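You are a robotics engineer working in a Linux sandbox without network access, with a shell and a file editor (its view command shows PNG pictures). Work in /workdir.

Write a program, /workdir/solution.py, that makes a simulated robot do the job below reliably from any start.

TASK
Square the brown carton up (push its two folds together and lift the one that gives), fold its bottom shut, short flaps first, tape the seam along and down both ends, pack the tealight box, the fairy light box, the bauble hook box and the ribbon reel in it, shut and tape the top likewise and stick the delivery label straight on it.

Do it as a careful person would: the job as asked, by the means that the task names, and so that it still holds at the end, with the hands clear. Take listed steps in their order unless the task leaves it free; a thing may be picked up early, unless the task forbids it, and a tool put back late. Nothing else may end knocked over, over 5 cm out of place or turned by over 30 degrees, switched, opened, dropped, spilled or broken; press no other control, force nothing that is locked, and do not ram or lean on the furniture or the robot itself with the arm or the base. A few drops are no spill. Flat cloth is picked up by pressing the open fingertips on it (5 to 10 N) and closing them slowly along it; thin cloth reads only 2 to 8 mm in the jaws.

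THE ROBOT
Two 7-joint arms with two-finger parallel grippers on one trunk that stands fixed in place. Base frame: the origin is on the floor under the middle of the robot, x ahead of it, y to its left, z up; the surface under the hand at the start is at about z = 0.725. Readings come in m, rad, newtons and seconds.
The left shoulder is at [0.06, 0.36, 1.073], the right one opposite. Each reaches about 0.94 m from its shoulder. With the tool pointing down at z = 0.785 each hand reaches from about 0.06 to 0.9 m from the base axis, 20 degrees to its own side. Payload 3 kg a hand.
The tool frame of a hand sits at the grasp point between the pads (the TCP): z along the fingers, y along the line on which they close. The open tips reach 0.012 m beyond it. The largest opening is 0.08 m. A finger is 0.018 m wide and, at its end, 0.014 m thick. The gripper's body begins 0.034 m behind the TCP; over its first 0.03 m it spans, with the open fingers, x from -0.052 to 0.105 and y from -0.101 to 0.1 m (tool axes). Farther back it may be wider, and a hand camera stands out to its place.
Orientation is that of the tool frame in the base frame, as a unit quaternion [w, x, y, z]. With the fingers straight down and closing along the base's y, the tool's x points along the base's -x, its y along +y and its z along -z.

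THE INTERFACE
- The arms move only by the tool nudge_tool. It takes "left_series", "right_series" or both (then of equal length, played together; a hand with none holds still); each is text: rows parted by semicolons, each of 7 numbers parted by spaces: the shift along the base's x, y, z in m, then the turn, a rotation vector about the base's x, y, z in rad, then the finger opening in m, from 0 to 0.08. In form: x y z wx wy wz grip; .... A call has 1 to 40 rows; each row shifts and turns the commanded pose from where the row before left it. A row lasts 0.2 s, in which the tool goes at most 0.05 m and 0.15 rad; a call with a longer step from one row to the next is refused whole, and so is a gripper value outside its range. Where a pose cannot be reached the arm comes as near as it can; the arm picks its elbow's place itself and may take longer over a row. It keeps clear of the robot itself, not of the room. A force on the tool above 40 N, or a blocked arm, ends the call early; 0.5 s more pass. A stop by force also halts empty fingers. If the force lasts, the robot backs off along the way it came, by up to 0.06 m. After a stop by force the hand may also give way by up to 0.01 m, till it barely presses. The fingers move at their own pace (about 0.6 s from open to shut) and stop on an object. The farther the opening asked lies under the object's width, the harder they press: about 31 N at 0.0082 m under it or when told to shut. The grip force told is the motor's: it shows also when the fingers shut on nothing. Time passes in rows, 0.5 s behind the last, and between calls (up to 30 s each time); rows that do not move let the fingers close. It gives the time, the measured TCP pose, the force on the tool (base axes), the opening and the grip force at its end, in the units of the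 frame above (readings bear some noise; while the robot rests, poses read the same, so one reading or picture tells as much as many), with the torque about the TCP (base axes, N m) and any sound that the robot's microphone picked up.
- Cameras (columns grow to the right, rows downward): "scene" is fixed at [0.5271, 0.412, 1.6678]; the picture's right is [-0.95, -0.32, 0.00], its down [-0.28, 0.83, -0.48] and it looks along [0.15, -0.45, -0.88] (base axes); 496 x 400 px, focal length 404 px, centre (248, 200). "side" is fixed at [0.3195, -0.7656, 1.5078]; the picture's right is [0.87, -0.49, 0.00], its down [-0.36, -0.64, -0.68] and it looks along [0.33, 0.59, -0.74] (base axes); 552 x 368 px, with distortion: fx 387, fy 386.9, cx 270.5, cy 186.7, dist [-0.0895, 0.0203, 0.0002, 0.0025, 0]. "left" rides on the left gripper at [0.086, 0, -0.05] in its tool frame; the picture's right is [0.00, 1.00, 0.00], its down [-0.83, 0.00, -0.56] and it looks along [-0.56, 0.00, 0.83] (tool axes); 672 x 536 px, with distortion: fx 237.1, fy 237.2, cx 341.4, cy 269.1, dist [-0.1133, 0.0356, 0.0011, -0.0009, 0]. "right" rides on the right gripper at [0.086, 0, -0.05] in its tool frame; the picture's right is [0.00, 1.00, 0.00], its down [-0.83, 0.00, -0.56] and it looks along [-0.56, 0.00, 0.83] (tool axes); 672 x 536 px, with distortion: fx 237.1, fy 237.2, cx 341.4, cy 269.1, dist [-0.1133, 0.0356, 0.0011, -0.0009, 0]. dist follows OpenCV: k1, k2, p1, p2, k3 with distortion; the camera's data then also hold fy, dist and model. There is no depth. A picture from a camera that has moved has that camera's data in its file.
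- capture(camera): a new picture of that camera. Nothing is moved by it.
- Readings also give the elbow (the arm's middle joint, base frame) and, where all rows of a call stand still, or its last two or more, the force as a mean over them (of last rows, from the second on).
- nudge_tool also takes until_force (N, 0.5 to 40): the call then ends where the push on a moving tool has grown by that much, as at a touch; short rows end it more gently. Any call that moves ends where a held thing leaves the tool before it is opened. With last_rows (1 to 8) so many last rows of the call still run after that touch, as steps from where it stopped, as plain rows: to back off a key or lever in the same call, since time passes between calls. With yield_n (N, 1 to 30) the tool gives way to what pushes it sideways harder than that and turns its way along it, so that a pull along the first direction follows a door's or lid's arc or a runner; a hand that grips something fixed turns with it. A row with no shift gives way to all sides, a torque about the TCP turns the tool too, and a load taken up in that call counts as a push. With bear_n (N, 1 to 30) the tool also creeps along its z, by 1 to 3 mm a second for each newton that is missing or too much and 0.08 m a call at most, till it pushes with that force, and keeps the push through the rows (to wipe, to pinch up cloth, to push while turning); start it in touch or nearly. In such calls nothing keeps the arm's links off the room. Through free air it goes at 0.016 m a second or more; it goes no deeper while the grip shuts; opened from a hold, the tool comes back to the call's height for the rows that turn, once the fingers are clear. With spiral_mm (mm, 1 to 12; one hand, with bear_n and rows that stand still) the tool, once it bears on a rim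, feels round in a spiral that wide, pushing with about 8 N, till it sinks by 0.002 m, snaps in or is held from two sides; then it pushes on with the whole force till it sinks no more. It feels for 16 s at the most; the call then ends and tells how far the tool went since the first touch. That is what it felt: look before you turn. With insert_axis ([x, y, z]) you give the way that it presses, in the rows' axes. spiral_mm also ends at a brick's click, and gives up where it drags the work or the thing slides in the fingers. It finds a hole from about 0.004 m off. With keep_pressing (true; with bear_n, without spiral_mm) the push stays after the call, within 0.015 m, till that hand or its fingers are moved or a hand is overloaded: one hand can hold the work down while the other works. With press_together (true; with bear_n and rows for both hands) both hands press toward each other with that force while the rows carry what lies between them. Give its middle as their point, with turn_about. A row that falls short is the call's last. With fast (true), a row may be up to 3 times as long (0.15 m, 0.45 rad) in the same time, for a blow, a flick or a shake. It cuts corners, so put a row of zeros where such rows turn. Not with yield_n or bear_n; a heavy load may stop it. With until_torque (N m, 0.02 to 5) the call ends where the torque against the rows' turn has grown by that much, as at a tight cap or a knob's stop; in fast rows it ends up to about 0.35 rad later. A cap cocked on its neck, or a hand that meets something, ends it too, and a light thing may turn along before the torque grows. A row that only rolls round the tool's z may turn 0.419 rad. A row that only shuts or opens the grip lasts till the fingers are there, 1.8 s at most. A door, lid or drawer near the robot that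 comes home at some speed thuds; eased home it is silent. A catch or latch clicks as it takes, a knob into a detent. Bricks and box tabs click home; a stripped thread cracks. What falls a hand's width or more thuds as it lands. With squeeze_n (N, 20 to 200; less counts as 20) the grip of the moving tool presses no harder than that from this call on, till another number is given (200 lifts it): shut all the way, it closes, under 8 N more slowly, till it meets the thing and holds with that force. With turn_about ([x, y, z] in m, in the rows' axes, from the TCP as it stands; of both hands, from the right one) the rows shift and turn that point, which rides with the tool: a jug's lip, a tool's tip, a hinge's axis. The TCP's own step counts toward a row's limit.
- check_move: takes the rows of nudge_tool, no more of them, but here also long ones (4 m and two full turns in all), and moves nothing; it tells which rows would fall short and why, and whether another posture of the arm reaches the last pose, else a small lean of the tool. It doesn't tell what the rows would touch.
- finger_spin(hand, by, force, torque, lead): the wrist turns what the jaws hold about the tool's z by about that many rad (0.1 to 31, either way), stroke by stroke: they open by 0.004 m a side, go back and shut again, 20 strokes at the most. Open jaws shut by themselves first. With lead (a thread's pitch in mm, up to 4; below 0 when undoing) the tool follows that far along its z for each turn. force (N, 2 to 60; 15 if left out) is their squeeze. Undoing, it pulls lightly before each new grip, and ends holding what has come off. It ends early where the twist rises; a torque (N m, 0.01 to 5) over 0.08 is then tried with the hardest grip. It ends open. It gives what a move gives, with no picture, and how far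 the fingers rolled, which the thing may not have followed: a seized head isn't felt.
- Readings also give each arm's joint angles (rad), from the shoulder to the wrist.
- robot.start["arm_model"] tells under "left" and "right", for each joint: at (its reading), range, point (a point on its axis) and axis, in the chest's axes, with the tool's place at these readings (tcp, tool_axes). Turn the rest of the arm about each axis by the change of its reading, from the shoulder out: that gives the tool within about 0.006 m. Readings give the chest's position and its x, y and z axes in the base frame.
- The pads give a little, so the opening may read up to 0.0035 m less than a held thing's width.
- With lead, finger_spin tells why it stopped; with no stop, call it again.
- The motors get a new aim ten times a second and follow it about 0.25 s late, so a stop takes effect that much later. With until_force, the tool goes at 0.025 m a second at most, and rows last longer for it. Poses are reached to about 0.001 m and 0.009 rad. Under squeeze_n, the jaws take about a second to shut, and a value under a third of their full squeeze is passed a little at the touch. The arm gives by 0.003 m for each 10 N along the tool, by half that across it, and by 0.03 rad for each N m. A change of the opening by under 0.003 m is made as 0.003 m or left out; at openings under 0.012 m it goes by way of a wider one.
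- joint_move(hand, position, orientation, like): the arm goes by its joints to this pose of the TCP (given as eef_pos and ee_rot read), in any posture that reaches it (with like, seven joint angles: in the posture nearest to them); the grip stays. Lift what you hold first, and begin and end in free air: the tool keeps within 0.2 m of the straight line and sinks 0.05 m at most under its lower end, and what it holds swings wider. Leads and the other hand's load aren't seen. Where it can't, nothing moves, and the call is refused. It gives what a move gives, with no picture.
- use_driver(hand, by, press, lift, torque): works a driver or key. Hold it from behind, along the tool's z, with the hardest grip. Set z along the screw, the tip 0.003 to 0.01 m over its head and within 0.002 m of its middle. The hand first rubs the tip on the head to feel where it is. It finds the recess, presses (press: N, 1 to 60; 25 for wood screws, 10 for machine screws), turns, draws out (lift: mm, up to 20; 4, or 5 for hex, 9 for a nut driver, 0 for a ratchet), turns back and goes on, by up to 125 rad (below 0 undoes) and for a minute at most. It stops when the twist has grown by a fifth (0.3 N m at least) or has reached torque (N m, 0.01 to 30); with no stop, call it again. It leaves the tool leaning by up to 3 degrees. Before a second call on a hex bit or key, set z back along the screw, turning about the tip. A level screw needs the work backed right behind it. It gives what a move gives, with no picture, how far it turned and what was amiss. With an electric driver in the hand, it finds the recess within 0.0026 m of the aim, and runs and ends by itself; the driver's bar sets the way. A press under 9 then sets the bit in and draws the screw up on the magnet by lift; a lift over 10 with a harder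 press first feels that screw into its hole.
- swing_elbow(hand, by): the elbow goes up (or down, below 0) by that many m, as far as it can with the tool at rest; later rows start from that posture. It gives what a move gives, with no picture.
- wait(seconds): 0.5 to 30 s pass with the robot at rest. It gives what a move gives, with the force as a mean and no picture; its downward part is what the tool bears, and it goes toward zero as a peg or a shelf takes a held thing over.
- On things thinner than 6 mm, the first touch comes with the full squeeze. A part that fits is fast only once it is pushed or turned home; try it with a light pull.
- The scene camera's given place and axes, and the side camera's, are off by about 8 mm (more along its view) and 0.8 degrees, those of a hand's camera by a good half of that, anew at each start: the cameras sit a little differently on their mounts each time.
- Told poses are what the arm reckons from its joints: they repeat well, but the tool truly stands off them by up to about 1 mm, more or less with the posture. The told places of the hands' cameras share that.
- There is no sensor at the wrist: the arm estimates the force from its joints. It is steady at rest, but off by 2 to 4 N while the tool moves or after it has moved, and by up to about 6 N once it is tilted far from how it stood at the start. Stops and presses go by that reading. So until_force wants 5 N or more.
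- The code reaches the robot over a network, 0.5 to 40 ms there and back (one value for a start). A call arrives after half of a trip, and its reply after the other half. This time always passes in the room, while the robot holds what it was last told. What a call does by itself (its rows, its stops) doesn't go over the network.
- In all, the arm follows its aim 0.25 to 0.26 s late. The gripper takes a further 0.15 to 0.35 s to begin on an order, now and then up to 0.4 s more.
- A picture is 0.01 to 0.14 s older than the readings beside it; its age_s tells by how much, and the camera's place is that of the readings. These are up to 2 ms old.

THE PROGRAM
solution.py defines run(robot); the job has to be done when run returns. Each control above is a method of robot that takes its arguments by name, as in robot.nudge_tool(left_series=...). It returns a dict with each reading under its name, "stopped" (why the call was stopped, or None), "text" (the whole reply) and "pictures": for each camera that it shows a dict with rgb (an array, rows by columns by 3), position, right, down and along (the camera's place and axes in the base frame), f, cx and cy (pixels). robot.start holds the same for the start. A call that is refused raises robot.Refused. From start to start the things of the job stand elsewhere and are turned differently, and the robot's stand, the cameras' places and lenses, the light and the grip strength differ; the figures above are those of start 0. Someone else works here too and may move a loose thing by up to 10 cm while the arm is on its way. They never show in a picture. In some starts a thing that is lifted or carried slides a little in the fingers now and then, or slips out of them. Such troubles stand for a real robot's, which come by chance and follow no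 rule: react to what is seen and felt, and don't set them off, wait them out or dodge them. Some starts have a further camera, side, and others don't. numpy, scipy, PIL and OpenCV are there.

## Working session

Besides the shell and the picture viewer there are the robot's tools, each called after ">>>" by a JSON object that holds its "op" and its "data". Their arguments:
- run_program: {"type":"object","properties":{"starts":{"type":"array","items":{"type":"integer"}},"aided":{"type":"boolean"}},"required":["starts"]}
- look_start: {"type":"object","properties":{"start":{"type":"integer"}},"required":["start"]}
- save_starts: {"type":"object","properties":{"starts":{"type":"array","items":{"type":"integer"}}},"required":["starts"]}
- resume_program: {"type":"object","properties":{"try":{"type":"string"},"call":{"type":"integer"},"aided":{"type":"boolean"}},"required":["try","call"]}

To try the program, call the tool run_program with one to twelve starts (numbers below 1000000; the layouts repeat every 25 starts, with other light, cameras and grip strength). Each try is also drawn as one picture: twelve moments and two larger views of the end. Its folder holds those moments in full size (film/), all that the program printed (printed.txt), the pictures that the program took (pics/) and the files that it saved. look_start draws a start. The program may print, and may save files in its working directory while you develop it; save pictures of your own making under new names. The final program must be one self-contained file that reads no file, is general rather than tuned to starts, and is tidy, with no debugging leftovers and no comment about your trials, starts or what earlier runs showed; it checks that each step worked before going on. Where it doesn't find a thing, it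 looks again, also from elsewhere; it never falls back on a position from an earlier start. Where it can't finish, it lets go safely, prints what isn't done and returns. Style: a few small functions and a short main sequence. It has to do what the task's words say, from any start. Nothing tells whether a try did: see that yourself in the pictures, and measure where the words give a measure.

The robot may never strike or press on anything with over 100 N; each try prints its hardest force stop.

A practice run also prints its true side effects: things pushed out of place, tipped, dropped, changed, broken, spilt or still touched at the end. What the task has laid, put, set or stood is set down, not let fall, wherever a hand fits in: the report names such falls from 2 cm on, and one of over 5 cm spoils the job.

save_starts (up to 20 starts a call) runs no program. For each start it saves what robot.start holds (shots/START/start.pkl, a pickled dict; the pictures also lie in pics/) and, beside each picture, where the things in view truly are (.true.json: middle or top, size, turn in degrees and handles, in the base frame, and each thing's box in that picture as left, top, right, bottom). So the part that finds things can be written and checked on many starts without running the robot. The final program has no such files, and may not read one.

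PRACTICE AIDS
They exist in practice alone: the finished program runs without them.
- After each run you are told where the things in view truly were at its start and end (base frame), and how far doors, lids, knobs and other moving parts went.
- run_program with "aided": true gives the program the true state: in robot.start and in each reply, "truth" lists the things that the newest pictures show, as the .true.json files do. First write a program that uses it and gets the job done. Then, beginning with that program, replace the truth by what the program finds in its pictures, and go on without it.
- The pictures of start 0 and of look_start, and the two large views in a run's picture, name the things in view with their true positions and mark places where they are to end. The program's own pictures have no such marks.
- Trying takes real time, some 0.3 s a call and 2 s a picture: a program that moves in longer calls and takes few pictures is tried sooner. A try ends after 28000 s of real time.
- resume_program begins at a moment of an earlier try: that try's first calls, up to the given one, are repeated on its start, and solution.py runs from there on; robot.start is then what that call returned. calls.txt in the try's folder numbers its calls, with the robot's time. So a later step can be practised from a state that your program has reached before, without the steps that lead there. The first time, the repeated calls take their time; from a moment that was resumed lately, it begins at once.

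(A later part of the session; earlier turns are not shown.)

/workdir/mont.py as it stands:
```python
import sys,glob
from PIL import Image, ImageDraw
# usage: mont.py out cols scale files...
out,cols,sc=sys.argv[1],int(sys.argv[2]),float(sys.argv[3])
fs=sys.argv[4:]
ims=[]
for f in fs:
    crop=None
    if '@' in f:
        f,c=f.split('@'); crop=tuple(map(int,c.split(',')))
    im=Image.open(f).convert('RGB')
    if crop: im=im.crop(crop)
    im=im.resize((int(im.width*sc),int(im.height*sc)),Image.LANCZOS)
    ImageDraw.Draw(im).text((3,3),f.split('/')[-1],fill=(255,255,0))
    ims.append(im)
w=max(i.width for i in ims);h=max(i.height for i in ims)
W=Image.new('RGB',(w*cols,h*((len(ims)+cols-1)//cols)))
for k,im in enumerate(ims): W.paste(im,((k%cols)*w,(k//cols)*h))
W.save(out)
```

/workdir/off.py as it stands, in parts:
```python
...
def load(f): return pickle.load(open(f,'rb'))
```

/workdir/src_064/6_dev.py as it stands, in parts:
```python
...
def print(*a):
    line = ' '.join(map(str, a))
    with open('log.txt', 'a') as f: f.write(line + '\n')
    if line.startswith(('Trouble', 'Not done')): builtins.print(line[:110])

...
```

```bash
cd /workdir; cat lk.py; ls runs/064_start154 | head -80
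```

```text
"""lk.py out cols scale run:idx[:cam][@crop]... montage of look pickles"""
import sys,glob,pickle,cv2,os,subprocess
fs=[]
for a in sys.argv[4:]:
    crop=''
    if '@' in a: a,crop=a.split('@'); crop='@'+crop
    r,i,*c=a.split(':'); L=sorted(glob.glob(f'runs/{r.replace("_","_start")}{"" if "_" in r else "*"}/look*.pkl')); f=L[int(i)] if i.startswith('-') else [x for x in L if f'look{int(i):03d}' in x][0]
    d=pickle.load(open(f,'rb'))
    for cam in c or d['pics']:
        o=f'/tmp/{r}_{os.path.basename(f)[4:-4]}_{cam}.png'; cv2.imwrite(o,d['pics'][cam]['rgb'][...,::-1]); fs.append(o+crop)
subprocess.run(['python3','mont.py',*sys.argv[1:4],*fs])
calls.txt
film
film.png
log.txt
look001_survey.pkl
look002_survey.pkl
look003_survey.pkl
look004_survey.pkl
look005_survey.pkl
look006_survey.pkl
look007_survey.pkl
look008_survey.pkl
look009_close_in_approach.pkl
look010_close_in_stays.pkl
look011_make_room_move_aside.pkl
look012_slide_flat_approach.pkl
look013_make_room_slide_flat.pkl
look014_close_in_approach.pkl
look015_close_in_stays.pkl
look016_fetch_goods_move_aside.pkl
look017_close_in_approach.pkl
look018_close_in_stays.pkl
look019_fetch_goods_move_aside.pkl
look020_open_up_approach.pkl
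look021_open_up_approach.pkl
look022_inspect_carton_approach.pkl
look023_inspect_carton_approach.pkl
look024_roll_over_approach.pkl
look025_roll_over_approach.pkl
look026_inspect_carton_approach.pkl
look027_inspect_carton_approach.pkl
look028_sweep_approach.pkl
look029_sweep_approach.pkl
look030_sweep_approach.pkl
look031_sweep_approach.pkl
look032_inspect_carton_approach.pkl
look033_inspect_carton_approach.pkl
look034_fold_long_flaps_approach.pkl
look035_fold_long_flaps_approach.pkl
look036_inspect_carton_approach.pkl
look037_inspect_carton_approach.pkl
look038_press_flaps_approach.pkl
look039_close_in_approach.pkl
look040_close_in_stays.pkl
look041_run_tape_put_gun_back.pkl
look042_inspect_carton_approach.pkl
look043_inspect_carton_approach.pkl
look044_tape_is_taped.pkl
look045_tape_is_taped.pkl
look046_tape_is_taped.pkl
look047_tape_is_taped.pkl
look048_survey.pkl
look049_survey.pkl
look050_survey.pkl
look051_survey.pkl
look052_survey.pkl
look053_survey.pkl
look054_survey.pkl
look055_survey.pkl
look056_inspect_carton_approach.pkl
look057_inspect_carton_approach.pkl
look058_tape_is_taped.pkl
look059_tape_is_taped.pkl
look060_tape_is_taped.pkl
look061_tape_is_taped.pkl
look062_press_flaps_approach.pkl
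look063_close_in_approach.pkl
look064_close_in_stays.pkl
look065_run_tape_put_gun_back.pkl
look066_inspect_carton_approach.pkl
look067_inspect_carton_approach.pkl
look068_tape_is_taped.pkl
look069_tape_is_taped.pkl
look070_tape_is_taped.pkl
look071_tape_is_taped.pkl
look072_survey.pkl
look073_survey.pkl
look074_survey.pkl
look075_survey.pkl
look076_survey.pkl
```

```bash
cd /workdir; cat src/1_core.py; cat src/5_main.py
```

```text
"""Square a flat carton up, tape its bottom, pack four goods in it, tape its top and label it.

Lengths are in metres and angles in degrees. A spot is (x, y, yaw) on the table; the steps give their
poses in the frame of the spot at which the hand cameras have just seen the thing.
"""
import itertools
from collections import namedtuple
from contextlib import suppress

import cv2
import numpy as np
from scipy.spatial.transform import Rotation

X, Y, Z = np.eye(3)
DOWN = np.diag([-1.0, 1.0, -1.0])
SIDE = {'left': 1, 'right': -1}
TABLE = 0.725
TIP = 0.012                      # fingertips beyond the grasp point
FINGER = 0.009                   # half the width of a finger
SHOULDER = np.array([0.06, 0.36, 1.073])
WORK = np.array([0.646, -0.14, -7.0])    # where both hands reach all round the carton
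EASY_POSTURE = [0, 0, 0, 2.1, 0, 1, 0]

Pose = namedtuple('Pose', 'p R grip')


class Trouble(Exception):
    """A move or a step did not go as planned."""


def require(condition, complaint):
    if not condition:
        raise Trouble(complaint)


# ---------------------------------------------------------------- geometry

def vec(*values):
    return np.array(values, float)


def sin(angle):
    return np.sin(np.radians(angle))


def cos(angle):
    return np.cos(np.radians(angle))


def rot(axis, angle):
    return cv2.Rodrigues(np.radians(angle) * np.asarray(axis, float))[0]


def wrap(angle, period=360):
    return (angle + period / 2) % period - period / 2


def aim(yaw, lean=0, toward=0):
    """Fingers down and turned by yaw, the wrist leaning toward the given compass direction."""
    return rot(rot(Z, toward) @ Y, lean) @ rot(Z, yaw) @ DOWN


def tip(point, R, grip=None):
    """The pose that has its fingertips at the point."""
    return Pose(np.asarray(point, float) - TIP * R[:, 2], R, grip)


def shifted(pose, by, grip=None):
    return Pose(pose.p + by, pose.R, pose.grip if grip is None else grip)


def at(spot, points):
    """Points given in the frame of a spot, in the base frame."""
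    return np.asarray(points) @ rot(Z, spot[2]).T + vec(spot[0], spot[1], 0)


def seen_from(spot, points):
    """Points given in the base frame, in the frame of a spot."""
    return (np.asarray(points) - vec(spot[0], spot[1], 0)) @ rot(Z, spot[2])


def placed(spot, pose):
    return Pose(at(spot, pose.p), rot(Z, spot[2]) @ pose.R, pose.grip)


def apart(spot, other):
    """How far two spots differ, a turn counting as its arc at 0.1 m."""
    return np.hypot(*(spot[:2] - other[:2])) + 0.1 * abs(np.radians(wrap(spot[2] - other[2])))


def swing_and_twist(hand, R):
    """Split an orientation into a lean from straight down and a roll within the wrist's range."""
    axis = np.cross(-Z, R[:, 2])
    lean = np.degrees(np.arctan2(np.linalg.norm(axis), -R[2, 2]))
    swing = axis * lean / max(np.linalg.norm(axis), 1e-9)
    rest = rot(swing, -1) @ R @ DOWN
    middle = SIDE[hand] * (-60 + 0.75 * lean)
    return np.r_[swing, middle + wrap(np.degrees(np.arctan2(rest[1, 0], rest[0, 0])) - middle)]


def between(hand, start, end, count):
    """Evenly spaced poses from start to end that never roll the wrist past its stop."""
    first, last = swing_and_twist(hand, start.R), swing_and_twist(hand, end.R)
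    for share in np.linspace(0, 1, count + 1)[1:]:
        turn = first + share * (last - first)
        yield Pose(start.p + share * (end.p - start.p), rot(turn[:3], 1) @ aim(turn[3]), end.grip)


# ---------------------------------------------------------------- moving

class Arms:
    """Plays lists of poses on one arm or on both together."""

    def __init__(self, robot):
        self.robot = robot
        self.readings = robot.start
        self.held = {}           # for a hand: what it holds, and its pose in that thing's frame
        self.lost = set()        # what has slipped from a hand
        self.heard = '' #D
        self.goal = {hand: self.pose(hand)._replace(grip=0.08) for hand in SIDE}

    def pose(self, hand):
        w, x, y, z = self.readings[hand + '_ee_rot']
        return Pose(np.array(self.readings[hand + '_eef_pos']), Rotation.from_quat([x, y, z, w]).as_matrix(), None)

    def force(self, hand):
        return np.array(self.readings[hand + '_ft_force'])

    def width(self, hand):
        return self.readings[hand + '_width']

    def hears(self, sound):
        return any(line.startswith('heard') and sound in line for line in self.readings['text'].split('\n'))

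    def note(self, reply):
        self.readings = reply
        self.heard += ' '.join(line for line in reply['text'].split('\n') if 'heard' in line) #D

    def wait(self, seconds):
        self.note(self.robot.wait(seconds=seconds))

    def paths(self, ways, step, turn):
        """Cut the ways into rows of the same number, from the present goals on; a hand that holds a thing stays shut."""
        paths = {hand: [self.goal[hand]] for hand in ways}
        for ends in itertools.zip_longest(*ways.values()):
            legs, count = {}, 1
            for hand, end in zip(ways, ends):
                start = paths[hand][-1]
                end = end or start
                if end.grip is None or hand in self.held:
                    end = end._replace(grip=start.grip)
                change = swing_and_twist(hand, end.R) - swing_and_twist(hand, start.R)
                angle = np.linalg.norm(change[:3]) + abs(change[3])
                count = max(count, np.linalg.norm(end.p - start.p) / step, angle / turn)
                legs[hand] = (start, end)
            for hand, leg in legs.items():
                paths[hand] += between(hand, *leg, int(np.ceil(count - 1e-6)))
        return paths

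    @staticmethod
    def series(paths):
        def row(a, b):
            turn = Rotation.from_matrix(b.R @ a.R.T).as_rotvec()
            return ' '.join(f'{value:.6f}' for value in (*(b.p.round(4) - a.p.round(4)), *turn, np.clip(b.grip, 0, 0.08)))
        return {hand + '_series': '; '.join(map(row, path, path[1:])) for hand, path in paths.items()}

    def move(self, spot=(0, 0, 0), left=(), right=(), step=0.045, turn=8, **options):
        """Follow the poses, given in the frame of the spot. Returns whether a touch ended the move."""
        ways = {hand: [placed(spot, pose) for pose in way] for hand, way in zip(SIDE, (left, right)) if way}
        paths = self.paths(ways, step, turn)
        for first in range(0, len(next(iter(paths.values()))) - 1, 40):
            part = {hand: path[first:first + 41] for hand, path in paths.items()}
            self.note(self.robot.nudge_tool(**self.series(part), **options))
            reply = self.readings
            fault = reply['stopped'] or next((l for l in reply['text'].split('\n') if 'out of reach' in l), None)
            for hand, path in part.items():
                strayed = fault or 'bear_n' in options
                self.goal[hand] = self.pose(hand)._replace(grip=path[-1].grip) if strayed else path[-1]
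            require(self.still_holds('left the tool' in (fault or '')), 'a thing has slipped from the hand')
            if fault and 'until_force' in options and 'as much as was asked' in fault:
                return True
            require(not fault, fault)
        return False

    def shift(self, hand, by, grip=None, **options):
        return self.move(**{hand: [shifted(self.goal[hand], by, grip)]}, **options)

    def hold(self, hand, name, grasp, squeeze):
        self.shift(hand, 0 * Z, 0, squeeze_n=squeeze)
        self.held[hand] = (name, grasp)

    def let_go(self, hand, opening):
        self.held.pop(hand, None)
        self.shift(hand, 0 * Z, opening)

    def still_holds(self, slipped=False):
        """Forget what is no longer between the fingers; returns whether all is."""
        empty = [hand for hand, (name, _) in self.held.items() if slipped or name != 'label' and self.width(hand) < 0.012]
        self.lost.update(self.held.pop(hand)[0] for hand in empty)
        return not empty

    def route(self, hand, end, height):
        """Up to the height, across, and down to the end."""
        start = self.goal[hand]
        return [shifted(start, max(0, height - start.p[2]) * Z), shifted(end, max(0, height - end.p[2]) * Z), end]

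    def travel(self, spot=(0, 0, 0), height=1.06, turn=8, **ends):
        self.move(turn=turn, **{hand: self.route(hand, placed(spot, end), height) for hand, end in ends.items()})
        self.settle(*ends)

    def settle(self, *hands):
        """Take over the measured pose of hands in free air, so that the rows' small errors do not add up."""
        for hand in hands:
            self.goal[hand] = self.pose(hand)._replace(grip=self.goal[hand].grip)

    def tangled(self, hand, limit=1.6):
        """Whether the shoulder has flipped into its mirrored posture, in which the elbow gets in the way."""
        angles = self.readings[hand + '_joint angles']
        return max(abs(angles[0]), abs(angles[2]), abs(angles[4])) > limit

    def untangle(self, hand, pose):
        """Go by the joints to the pose, in the plain posture."""
        x, y, z, w = Rotation.from_matrix(pose.R).as_quat()
        self.note(self.robot.joint_move(hand=hand, position=list(map(float, pose.p)), like=EASY_POSTURE,
                                        orientation=list(map(float, (w, x, y, z)))))
        self.settle(hand)

    def reaches(self, hand, way):
        paths = self.paths({hand: way}, step=0.25, turn=30)
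        return 'every row is in reach' in self.robot.check_move(**self.series(paths))['text']


# ---------------------------------------------------------------- the job

TRIES = 6
JOB = [('find the things', survey),
       ('square the carton up', square_up),
       ('stand it bottom up', stand, BOTTOM_UP),
       ('fold the bottom shut', shut_flaps),
       ('tape the bottom', tape),
       ('put the tape gun down', tidy_up),
       ('stand the carton upright', stand, UPRIGHT),
       ('open the top', open_flaps),
       *[(f'pack the {name}', pack, name) for name in GOODS],
       ('fold the top shut', shut_flaps),
       ('tape the top', tape),
       ('stick the label on', stick_label),
       ('put the tape gun back', tidy_up)]


def back_off(arms, hand):
    """Take the hand off whatever it touches and raise it; with the wrist flipped over, it can only rise leaning back."""
    pose, angles = arms.goal[hand], arms.readings[hand + '_joint angles']
    if hand not in arms.held:
        arms.let_go(hand, max(pose.grip, 0.01))
        if abs(angles[4]) > 2.5 and angles[5] < 0:
            arms.move(**{hand: [Pose(vec(*pose.p[:2], 1.06), aim(swing_and_twist(hand, pose.R)[3], 55, 180), None)]})
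        else:
            arms.shift(hand, -0.04 * pose.R[:, 2], step=0.02)
    arms.shift(hand, max(0, 1.06 - arms.goal[hand].p[2]) * Z, step=0.03)


def withdraw(bench):
    """Back the hands off, put down a good or the gun that they still hold, and park them."""
    arms = bench.arms
    arms.wait(1)
    arms.settle(*SIDE)
    arms.still_holds()
    for hand in SIDE:
        if arms.goal[hand].p[2] < 1.06:
            with suppress(Trouble):
                back_off(arms, hand)
    for hand, (name, grasp) in list(arms.held.items()):
        park(bench, *SIDE.keys() - {hand})
        if name in GOODS:
            set_down(bench, hand, bench.spot[name])
        elif name == 'tape gun':
            (put_gun_back if grasp is GUN_GRASP else lay_gun)(bench)
    park(bench, *SIDE)


def attempt(bench, step, *arguments):
    """Do a step, starting it afresh from a new survey after any trouble. Returns whether it got done."""
    for count in range(TRIES):
        try:
            if count:
                withdraw(bench)
                survey(bench)
            for hand in SIDE:
                if bench.arms.tangled(hand):
                    park(bench, hand)
            step(bench, *arguments)
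            return True
        except (Trouble, ValueError, bench.robot.Refused) as trouble:
            print(f'Trouble: {trouble}')
            print('  ', [f'{t.name}:{t.lineno}' for t in __import__('traceback').extract_tb(trouble.__traceback__)], bench.arms.readings['time']) #D
    return False


def run(robot):
    bench = Bench(robot)
    for index, (title, step, *arguments) in enumerate(JOB):
        if not attempt(bench, step, *arguments):
            with suppress(Trouble, robot.Refused):
                withdraw(bench)
            print('Not done:', '; '.join(title for title, *_ in JOB[index:]))
            return
        print('Done:', title)
```

```bash
cd /workdir; python3 - <<'E'
import pickle,glob
for i in (44,45,46,47):
    f=glob.glob(f'runs/064_start154/look{i:03d}*')[0]; d=pickle.load(open(f,'rb')); print(i,list(d['pics']))
E
python3 lk.py /tmp/a.png 3 0.9 064_154:44 064_154:46 064_154:47 064_154:70 064_154:71 064_154:45
```

```text
44 ['left']
45 ['right']
46 ['left']
47 ['right']
```

View /tmp/a.png

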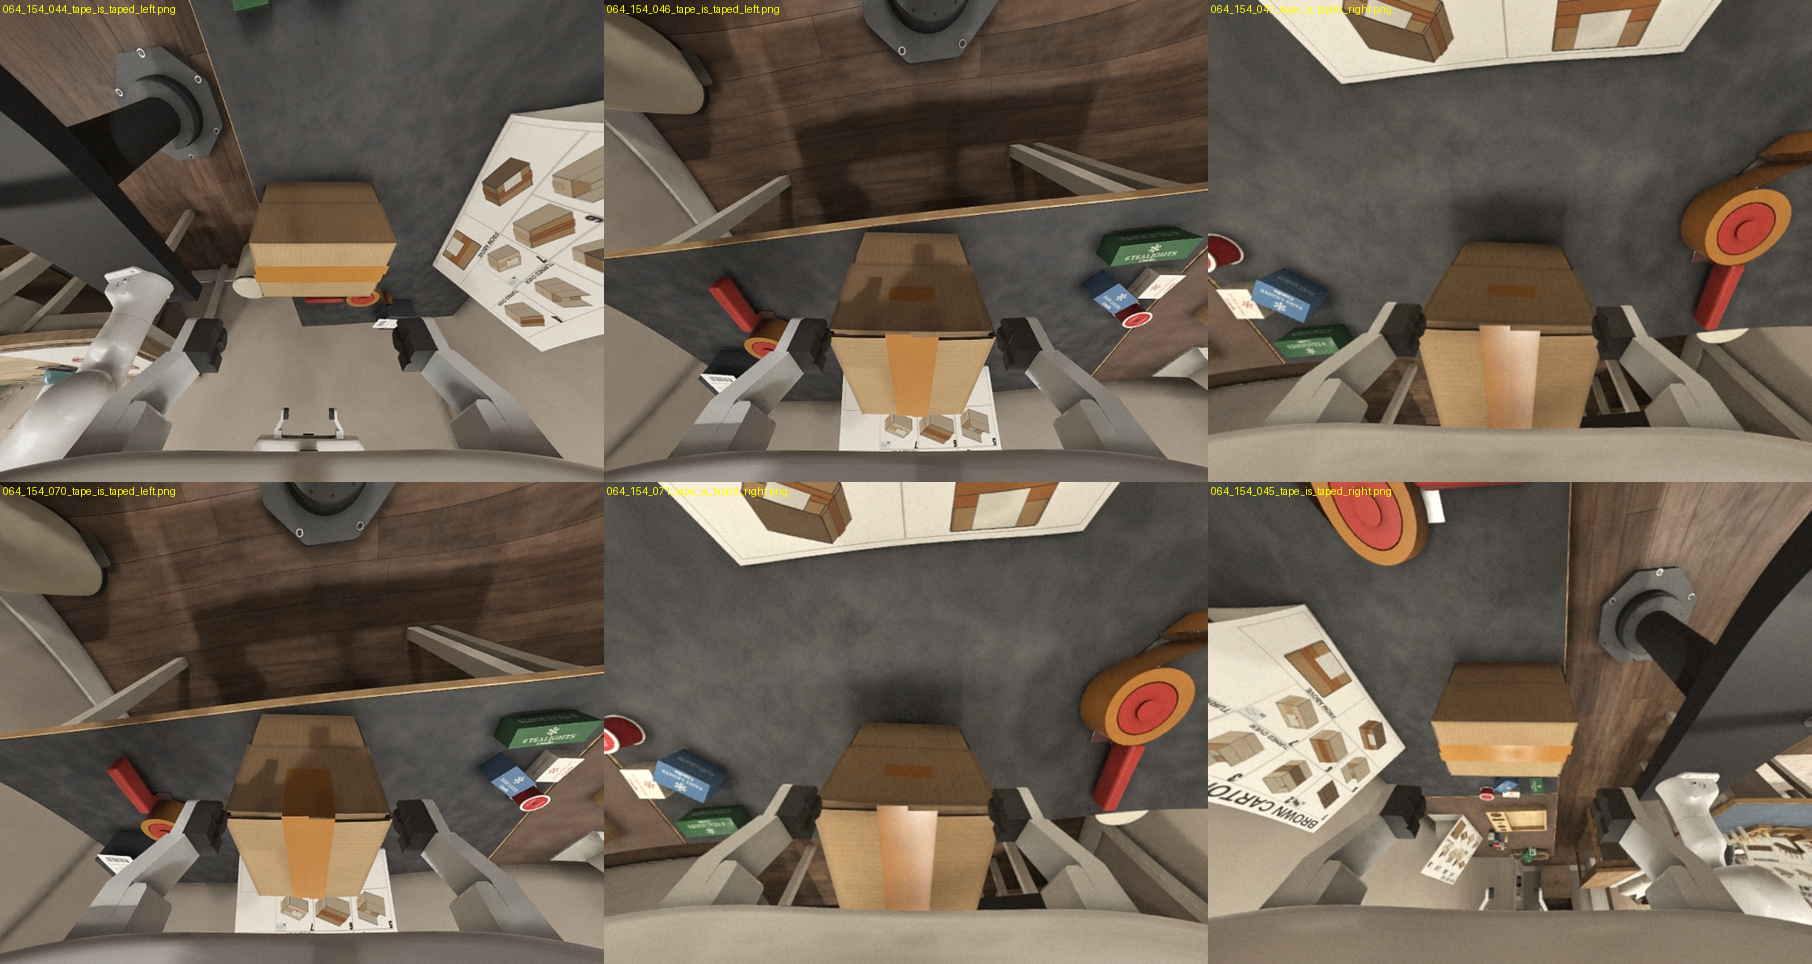

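```bash
cd /workdir; cat src/6_dev.py mk.sh; sed -n 1,75p src/2_shapes.py; grep -n "" runs/064_start134/calls.txt | sed -n 104,125p | cut -c1-150
```

```text
import base64, pickle, traceback, builtins
RESUME = None
STOP = None
class Counting:
    def __init__(s, robot): s.robot, s.n, s.start, s.Refused, s.bench, s.k = robot, 0, robot.start, robot.Refused, None, 0
    def __getattr__(s, k):
        def f(**a):
            s.n += 1; r = getattr(s.robot, k)(**a)
            if k == 'capture':
                b = s.bench; s.k += 1; tag = '_'.join([f.name for f in traceback.extract_stack() if f.filename == __file__ and f.name not in ('f', 'view', 'look', 'run', 'attempt', '<listcomp>')][-2:])
                pickle.dump({'pics': {a['camera']: dict(r['pictures'][a['camera']])}, 'truth': {t['name']: t for t in r.get('truth') or []}, 'tag': tag, 'call': s.n, 'state': state(b),
                             'readings': {k: v for k, v in b.arms.readings.items() if k.startswith(('left_', 'right_'))}}, open(f'look{s.k:03d}_{tag}.pkl', 'wb'))
            return r
        return f

def off(arms):
    m, g = arms.pose('right'), arms.goal['right']
    return (1000 * (m.p - g.p)).round(1), (1000 * (m.p + m.R @ NOSE - g.p - g.R @ NOSE)).round(1)

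def state(b):
    d = {n: v for n, v in b.__dict__.items() if n not in ('robot', 'arms')}
    d['lie'] = dict(b.lie); d['lost'] = set(b.arms.lost); d['held'] = {h: (n, tuple(g)) for h, (n, g) in b.arms.held.items()}; return d

def print(*a):
    line = ' '.join(map(str, a))
    with open('log.txt', 'a') as f: f.write(line + '\n')
    if line.startswith(('Trouble', 'Not done')): builtins.print(line[:110])

def run(robot):
    np.set_printoptions(suppress=True, linewidth=200)
    robot = Counting(robot); first = 0
    if RESUME and 'left_eef_pos' not in robot.start: robot.start = robot.wait(seconds=0.5)
    bench = robot.bench = Bench(robot)
    if RESUME:
        sts = [pickle.loads(base64.b64decode(r)) for r in RESUME]
        st = min(sts, key=lambda st: sum(np.linalg.norm(st['goal'][h][0] - robot.start[h + '_eef_pos']) for h in SIDE) + abs(st['time'] - robot.start['time']))
        bench.arms.held = {h: (n, Pose(*g)) for h, (n, g) in st.pop('held').items()}; first = st.pop('index'); robot.n += st.pop('calls'); st.pop('time')
        bench.arms.lost = st.pop('lost', set())
        if not isinstance(st['lie'], dict): st['lie'] = {**bench.lie, 'tape gun': st['lie']}
        bench.arms.goal = {h: Pose(*g) for h, g in st.pop('goal').items()}; bench.__dict__.update(st); bench.arms.settle(*SIDE)
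        if bench.home is None: bench.home = bench.spot.get('tape gun')
    for k, (title, f, *a) in list(enumerate(JOB))[first:STOP]:
        pickle.dump(dict(state(bench), index=k, calls=robot.n, time=bench.arms.readings['time'], goal={h: tuple(g) for h, g in bench.arms.goal.items()}), open(f'stage{k:02d}.pkl', 'wb'))
        print(f'== {k} {title} call {robot.n} t={bench.arms.readings["time"]}')
        if not attempt(bench, f, *a):
            with suppress(Trouble, robot.Refused): withdraw(bench)
            print('Not done', title); return
    print(f'== end call {robot.n} t={bench.arms.readings["time"]}')
#!/bin/bash
# mk.sh final | dev [run:stage,run:stage...|- [stop]]
cd /workdir
if [ "$1" = final ]; then cat src/[1-5]_*.py | grep -v '#D$' | python3 -c "import sys; print(sys.stdin.read().rstrip())" > solution.py; else cat src/[1-6]_*.py > solution.py; fi
python3 - "$@" <<'P'
import sys,base64,pickle,glob
a=sys.argv[1:]; s=open('/workdir/solution.py').read()
if len(a)>1 and a[1]!='-':
    L=[]
    for item in a[1].split(','):
        r,k=item.split(':'); r=r.replace('_','_start')
        f=glob.glob(f'/workdir/runs/{r}{"" if "_" in r else "*"}/stage{int(k):02d}.pkl')[0]; b=open(f,'rb').read(); L.append(base64.b64encode(b)); print('resume',f.split('/')[-2],'call',pickle.loads(b)['calls'])
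    s=s.replace('RESUME = None','RESUME = '+repr(L))
if len(a)>2: s=s.replace('STOP = None','STOP = '+a[2])
open('/workdir/solution.py','w').write(s)
P
python3 -m py_compile solution.py && wc -l solution.py
# ---------------------------------------------------------------- shapes
# A shape is a list of prisms, and a prism is an array of its two end polygons.

CARD = 0.0035
LENGTH, WIDTH, HEIGHT, FLAP = 0.22, 0.15, 0.102, 0.0755     # from crease to crease
STEP = 0.004                     # the short flaps' creases lie this much nearer to the middle
FOLD = (LENGTH + WIDTH) / 2      # from the middle of the flat carton to either fold
GOODS = {'tealight box': (0.118, 0.042, 0.036), 'fairy light box': (0.085, 0.05, 0.04),
         'bauble hook box': (0.065, 0.045, 0.025), 'ribbon reel': (0.056, 0.056, 0.03)}
LABEL = (0.114, 0.076)
FEEDER = TABLE + 0.075
HANDLE = vec(-0.0774, -0.0254, TABLE + 0.029)                # where the tape gun is gripped, from its roll's middle
ROLLER = vec(0.1044, -0.0596, TABLE + 0.029)
ROLLER_RADIUS = 0.012

# The tape gun lies hub up, but may fall on any side, or stay on edge with its tail propped up.
# For each lie its turn and the height of its roll's middle.
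HUB_UP, HUB_DOWN, ON_ROLL, ON_ROLLER = range(4)
LIES = [(np.eye(3), 0.029), (rot(X, 180), 0.029), (rot(Y, -20.7) @ rot(X, -90), 0.0528), (rot(Y, -6.9) @ rot(X, 90), 0.0587),
        *[(rot(Y, pitch) @ rot(X, lean - 90), 0.056) for pitch, lean in ((-4, 0), (12, 0), (28, 0), (28, 24), (28, -24))]]

# The squared carton turns about its cross axis by quarters; each stance has its own middle height.
FLAT, ON_END, BOTTOM_UP, ON_OTHER_END, UPRIGHT = range(5)
MIDDLE = TABLE + vec(CARD, LENGTH / 2 + CARD, HEIGHT / 2 + FLAP, LENGTH / 2 + CARD, (HEIGHT + CARD) / 2)
OUTWARD = (-X, X, Y, -Y)         # near, far, left and right wall
SHORT, LONG = slice(1, 3), slice(3, 5)    # the flaps in a form
SPLAYED = vec(0, -46, -46, -55, -55)

# The hand as boxes in the tool frame: body, cable block, camera, camera stalk and wrist.
HAND = [((-0.02, -0.102, -0.06), (0.02, 0.102, -0.034)), ((-0.031, -0.102, -0.125), (0.031, 0.102, -0.06)),
        ((-0.052, -0.015, -0.08), (0, 0.015, -0.045)), ((0.068, -0.013, -0.075), (0.105, 0.013, -0.04)),
        ((0, -0.013, -0.085), (0.105, 0.013, -0.06)), ((-0.055, -0.055, -0.3), (0.055, 0.055, -0.1))]


def slab(corner, a, b, c):
    ring = corner + np.array([0 * a, a, a + b, b])
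    return np.array([ring, ring + c])


def block(x, y, z):
    """A box between the given limits."""
    return slab(vec(x[0], y[0], z[0]), (x[1] - x[0]) * X, (y[1] - y[0]) * Y, (z[1] - z[0]) * Z)


def drum(x, y, radius, z):
    angles = np.arange(0, 360, 18)
    return np.array([np.c_[x + radius * cos(angles), y + radius * sin(angles), 0 * angles + level] for level in z])


def flat_shape():
    long, short = HEIGHT / 2 + FLAP, HEIGHT / 2 + FLAP - STEP
    return [block((-long, long), (FOLD - LENGTH, FOLD), (TABLE, TABLE + CARD)),
            block((-long, long), (-FOLD, LENGTH - FOLD), (TABLE + 0.009, TABLE + 0.0125)),
            block((-short, short), (-FOLD, FOLD), (TABLE + 0.003, TABLE + 0.0085))]


def carton_shape(stance, form):
    """The squared carton. Its form is its shear and the angles of the flaps at the end that is (or will next be) up."""
    shear, lower = form[0], 90 if stance >= ON_OTHER_END else 0
    shape = []
    for out, upper in zip(OUTWARD, form[1:]):
        is_long = abs(out[1])
        along = np.cross(Z, out) * (LENGTH if is_long else WIDTH)
        corner = out * (WIDTH if is_long else LENGTH) / 2 - along / 2
        half = HEIGHT / 2 - (0 if is_long else STEP)
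        shape.append(slab(corner - half * Z, along, 2 * half * Z, CARD * out))
        for up, angle in ((Z, upper), (-Z, lower)):
            flap, face = up * cos(angle) - out * sin(angle), out * cos(angle) + up * sin(angle)
            shape.append(slab(corner + half * up + CARD / 2 * (out - face), along, FLAP * flap, CARD * face))
    skew = np.array([[cos(shear), 0, 0], [sin(shear), 1, 0], [0, 0, 1]])
    if stance in (BOTTOM_UP, UPRIGHT):
        return [prism @ skew + MIDDLE[stance] * Z for prism in shape]
    return [prism @ (rot(Y, -90) @ skew).T + (TABLE + CARD + LENGTH / 2 * cos(shear)) * Z for prism in shape]


104:104 254.7 s nudge_tool
105:105 254.7 s capture
106:106 254.8 s capture
107:107 258.5 s nudge_tool
108:108 262.2 s nudge_tool
109:109 262.2 s capture
110:110 263.3 s nudge_tool
111:111 266.5 s nudge_tool
112:112 267.9 s nudge_tool
113:113 269.7 s nudge_tool
114:114 269.7 s capture
115:115 271.1 s nudge_tool
116:116 271.1 s capture
117:117 272.1 s nudge_tool
118:118 273.2 s nudge_tool
119:119 274.9 s nudge_tool
120:120 275.8 s nudge_tool
121:121 279.8 s nudge_tool
122:122 281.4 s wait
123:123 282.1 s nudge_tool
124:124 283.1 s nudge_tool
125:125 285.0 s nudge_tool
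```

```bash
cd /workdir; cat dry.py | head -150; grep -n "" runs/064_start134/calls.txt | awk -F'squeeze' 'NF>1{print substr($0,1,60)}' | head -40
```

```text
"""dry.py start... : plays solution.py kinematically with the true start layout"""
import sys, json, glob, pickle, os, numpy as np, importlib.util, traceback
from kin import *
sp=importlib.util.spec_from_file_location('sol','/workdir/solution.py'); m=importlib.util.module_from_spec(sp); sp.loader.exec_module(m)
m.off=lambda a:0
def segd(a,b,c,d):
    t=np.linspace(0,1,7)[:,None]; P=a+t*(b-a); Q=c+t*(d-c)
    return np.linalg.norm(P[:,None]-Q[None],axis=2).min()
HP=None
def hand_pts():
    global HP
    if HP is None: HP=m.cloud([m.block(*zip(lo,hi)) for lo,hi in m.HAND],0.02)
    return HP
def where():
    return '/'.join(f'{f.name}:{f.lineno}' for f in traceback.extract_stack() if f.filename.endswith('solution.py') and f.name not in('move','shift','stage','run','grip','travel','attempt'))
GUNPTS=m.cloud(m.gun_shape(0),0.008); LEAF=[.88,-.36]
class Fake:
    class Refused(Exception): pass
    def __init__(s,n):
        S=pickle.load(open(f'/workdir/shots/{n}/start.pkl','rb'))
        s.q={h:np.array(S[h+'_joint angles']) for h in ARM}; s.cmd={h:ARM[h].fk(s.q[h]) for h in ARM}; s.g={h:0.08 for h in ARM}; s.n=0; s.t=0; s.start=s.read(); s.bench=None; s.width=None
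    def read(s,text=''):
        o={'stopped':None,'text':text+'\nheard: rip'*int(os.environ.get('RIP',1)),'truth':[], 'time':round(s.t)}
        for h in ARM:
            p,R=s.cmd[h]; x,y,z,w=Rot.from_matrix(R).as_quat()
            o.update({h+'_eef_pos':list(p),h+'_ee_rot':[w,x,y,z],h+'_ft_force':[0,8*m.SIDE[h],0],h+'_moment':[0,0,0],h+'_width':s.g[h],h+'_finger_force':0,h+'_joint angles':list(s.q[h])})
        return o
    def rows(s,k): return {h:[np.array(r.split(),float) for r in k[h+'_series'].split(';')] for h in ARM if h+'_series' in k}
    def nudge_tool(s,**k):
        s.n+=1; rows=s.rows(k); worst={}; near=(9,); low=(9,); hit=(9,); gh=(9,)
        n=len(next(iter(rows.values()))); s.t+=n*.2+.5
        assert n<=40
        b=s.bench; others={nm:m.at(sp,m.cloud(b.shape(nm),0.02)) for nm,sp in b.spot.items() if nm!='carton' and nm not in [x for x,_ in b.arms.held.values()]} if b else {}
        for i in range(n):
            for h in rows:
                v=rows[h][i]; assert np.linalg.norm(v[:3])<=.05 and np.linalg.norm(v[3:6])<=.15,(v,where())
                p,R=s.cmd[h]; p=p+v[:3]*(0.4 if 'drag:' in where() and 'until_force' in k else 0.4 if 'until_force' in k else 1); R=Rot.from_rotvec(v[3:6]).as_matrix()@R; s.cmd[h]=(p,R); s.g[h]=v[6]
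                s.q[h],e=ARM[h].ik(p,R,s.q[h])
                if e>worst.get(h,(0.001,))[0]: worst[h]=(e,p.round(3),s.q[h].round(2))
            if b and b.arms.held.get('right',('',))[0]=='tape gun' and 'right' in rows and 'lay_gun' not in where():
                g=b.arms.held['right'][1]; p,R=s.cmd['right']; G=(GUNPTS-g.p)@g.R@R.T+p; H=hand_pts()@R.T+p; top=m.rim(b)+.002
                C=[((-.1135,-.0785,0),(.1135,.0785,top))]; F=[((-.035,-.06,0),(.085,.06,.8))]
                far=np.linalg.norm((p+R@m.NOSE-m.at(b.spot['carton'],0*X))[:2])>0.16 or abs(m.seen_from(b.spot['carton'],p+R@m.NOSE)[1])>.005
                A=np.r_[G,H]; lf=A[A[:,1]>LEAF[1]]
                c=[(G[:,2].min()-.725 if p[2]>.79 else 9,'table'),(H[:,2].min()-.725,'handtable'),(m.gap(m.seen_from(b.spot['carton'],G),C) if far else 9,'carton'),(m.gap(m.seen_from(b.spot['carton'],H),C),'handcarton'),
                   (m.gap(m.seen_from(b.spot['label'],A),F),'feeder'),(((LEAF[0]-lf[:,0])*.92+(lf[:,2]-.725)*.38).min() if len(lf) else 9,'leaflet'),(m.gap((G-s.cmd['left'][0])@s.cmd['left'][1],m.HAND),'left')]
                gh=min(gh,min((round(float(d),3),nm,i,n) for d,nm in c))
            if i%3==0 or i==n-1:
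                J={h:ARM[h].fk(s.q[h],True)[2] for h in ARM}
                W={h:hand_pts()@s.cmd[h][1].T+s.cmd[h][0] for h in ARM}
                d=m.gap((W['left']-s.cmd['right'][0])@s.cmd['right'][1],m.HAND)
                L={h:[J[h][3],J[h][5],J[h][6],s.cmd[h][0]-0.13*s.cmd[h][1][:,2]] for h in ARM}
                d2=min(segd(a,b_,c,e_) for a,b_ in zip(L['left'],L['left'][1:]) for c,e_ in zip(L['right'],L['right'][1:]))-0.13
                near=min(near,tuple(round(float(v),3) for v in (min(d,d2),d,d2)))
                for h in rows:
                    low=min(low,(round(W[h][:,2].min()-.725,3),h))
                    for nm,P in others.items(): hit=min(hit,(round(m.gap((P-s.cmd[h][0])@s.cmd[h][1],m.HAND),3),h,nm))
        if gh[0]<0.006: print('!! gun',gh,where())
        for h,w in worst.items(): print(f'!! {where()} {h} short {w[0]:.3f} at',*w[1:])
        if near[0]<0.02: print('!! arms near',near,where())
        if low[0]<0.012: print('!! low',low,where())
        if hit[0]<0.008 and not(hit[2]=='tape gun' and ('take_gun' in where() or 'put_gun' in where() or 'lay_gun' in where())): print('!! hit',hit,where())
        o=s.read()
        if 'until_force' in k and 'drag:' in where(): o['stopped']='as much as was asked'
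        return o
    def check_move(s,**k):
        for h,rows in s.rows(k).items():
            p,R=s.cmd[h]; way=[]
            for v in rows: p=p+v[:3]; R=Rot.from_rotvec(v[3:6]).as_matrix()@R; way.append((p,R))
            q,w=follow(h,way,s.q[h].copy(),False)
            if w>0.001: return {'text':'short'}
        return {'text':'every row is in reach'}
    def joint_move(s,hand,position,orientation,like):
        s.cmd[hand]=(np.array(position),Rot.from_quat(orientation[1:]+orientation[:1]).as_matrix()); s.q[hand],e=ARM[hand].ik(*s.cmd[hand],np.array(like,float)); return s.read()
    def wait(s,seconds): s.t+=seconds; return s.read()
def layout(n):
    T={}
    for f in glob.glob(f'/workdir/shots/{n}/pics/*.true.json'):
        for t in json.load(open(f))['things']: T[t['name']]=t
    return T
GUNS={2:{'centre':[.86,-.48],'yaw':0},8:{'centre':[.83,-.5],'yaw':0},14:{'centre':[.85,-.45],'yaw':0},19:{'centre':[.87,-.49],'yaw':5},23:{'centre':[.81,-.45],'yaw':8},1:{'centre':[.758,-.41],'yaw':9},7:{'centre':[.769,-.429],'yaw':-4},18:{'centre':[.725,-.483],'yaw':5}}
os.makedirs('/tmp/fk',exist_ok=True); os.chdir('/tmp/fk')
W=[0]
class FV:
    def shows_tape(s,p,a): return np.ones(len(p),bool)
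def go(n,quiet):
    f=Fake(n); T=layout(n); V=m.vec
    def survey(b):
        f.bench=b
        c=T['brown carton']; yaw=c['yaw']+90
        b.spot['carton']=V(*(np.array(c['centre'])+m.rot(Z,yaw)@V(0,-.075,0))[:2],yaw)
        for nm in m.GOODS: b.spot[nm]=V(*T[nm]['centre'][:2],T[nm]['yaw'])
        g=T.get('red tape gun',{'centre':[.74,max(-.48,c['centre'][1]-.39)],'yaw':5}); g=GUNS.get(n%25,g); b.spot['tape gun']=V(*g['centre'][:2],g['yaw']); b.spot['tape gun'][:2]=m.at(b.spot['tape gun'],V(.0344,.0084,0))[:2]
        GJ=json.load(open('/workdir/guns.json')); b.spot['tape gun']=V(*GJ.get(str(n%25),b.spot['tape gun']))
        LEAF[:]=(.88,-.33) if n%25 in(2,8) else (.93,-.4) if n%25 in (21,) else (.94,-.36)
        l=T['delivery label']; b.spot['label']=V(*l['centre'][:2],l['yaw']+90)
        b.home=max([b.spot['tape gun']+0.035*w for w in (0*X,-X,Y,X)],key=lambda s:min(m.room_at_gun(b,s),0.005)); print('home',(b.home-b.spot['tape gun']).round(3),round(m.room_at_gun(b,b.spot['tape gun']),3))
    def look(b,name,*h,**k): return b.spot[name]
    m.survey=survey; m.JOB[0]=('survey',survey); m.Bench.look=look; m.Bench.stays=lambda *a:True; m.Bench.view=lambda *a:FV()
    m.Bench.sight=lambda b,name,views,spot,form,area=None,raised=0: m.Sighting(2 if area else 0,spot,form)
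    m.TRIES=1
    m.Arms.width=lambda a,h: 0.022 if a.held.get(h,('',))[0]=='tape gun' else W[0]
    pk=m.pick0=getattr(m,'pick0',m.pick)
    def pick(b,name,g):
        W[0]=g.width; pk(b,name,g)
    m.pick=pick
    m.print=(lambda *a,**k: print(*a) if str(a[0]).startswith(('   bring','Trouble','Not','   slope','   roll'*(not quiet) or 'zz')) else None)
    if os.environ.get('TAPE'):
        def prep(b,st): b.stance=st; b.spot['carton']=m.WORK+V(*map(float,os.environ['TAPE'].split())); b.form=V(0,89,89,50,50); [b.spot.pop(k,0) for k in m.GOODS]; m.inspect_carton(b)
        m.JOB=[m.JOB[0],('p',prep,2),('t',m.tape),('p',prep,4),('t',m.tape)]
    try: m.run(f)
    except m.Trouble as e: print('TROUBLE',e)
    print('start',n,'done',f.n,'calls',round(f.t),'s')
if __name__=='__main__':
    for n in sys.argv[1:]: go(int(n),len(sys.argv)>2)
```

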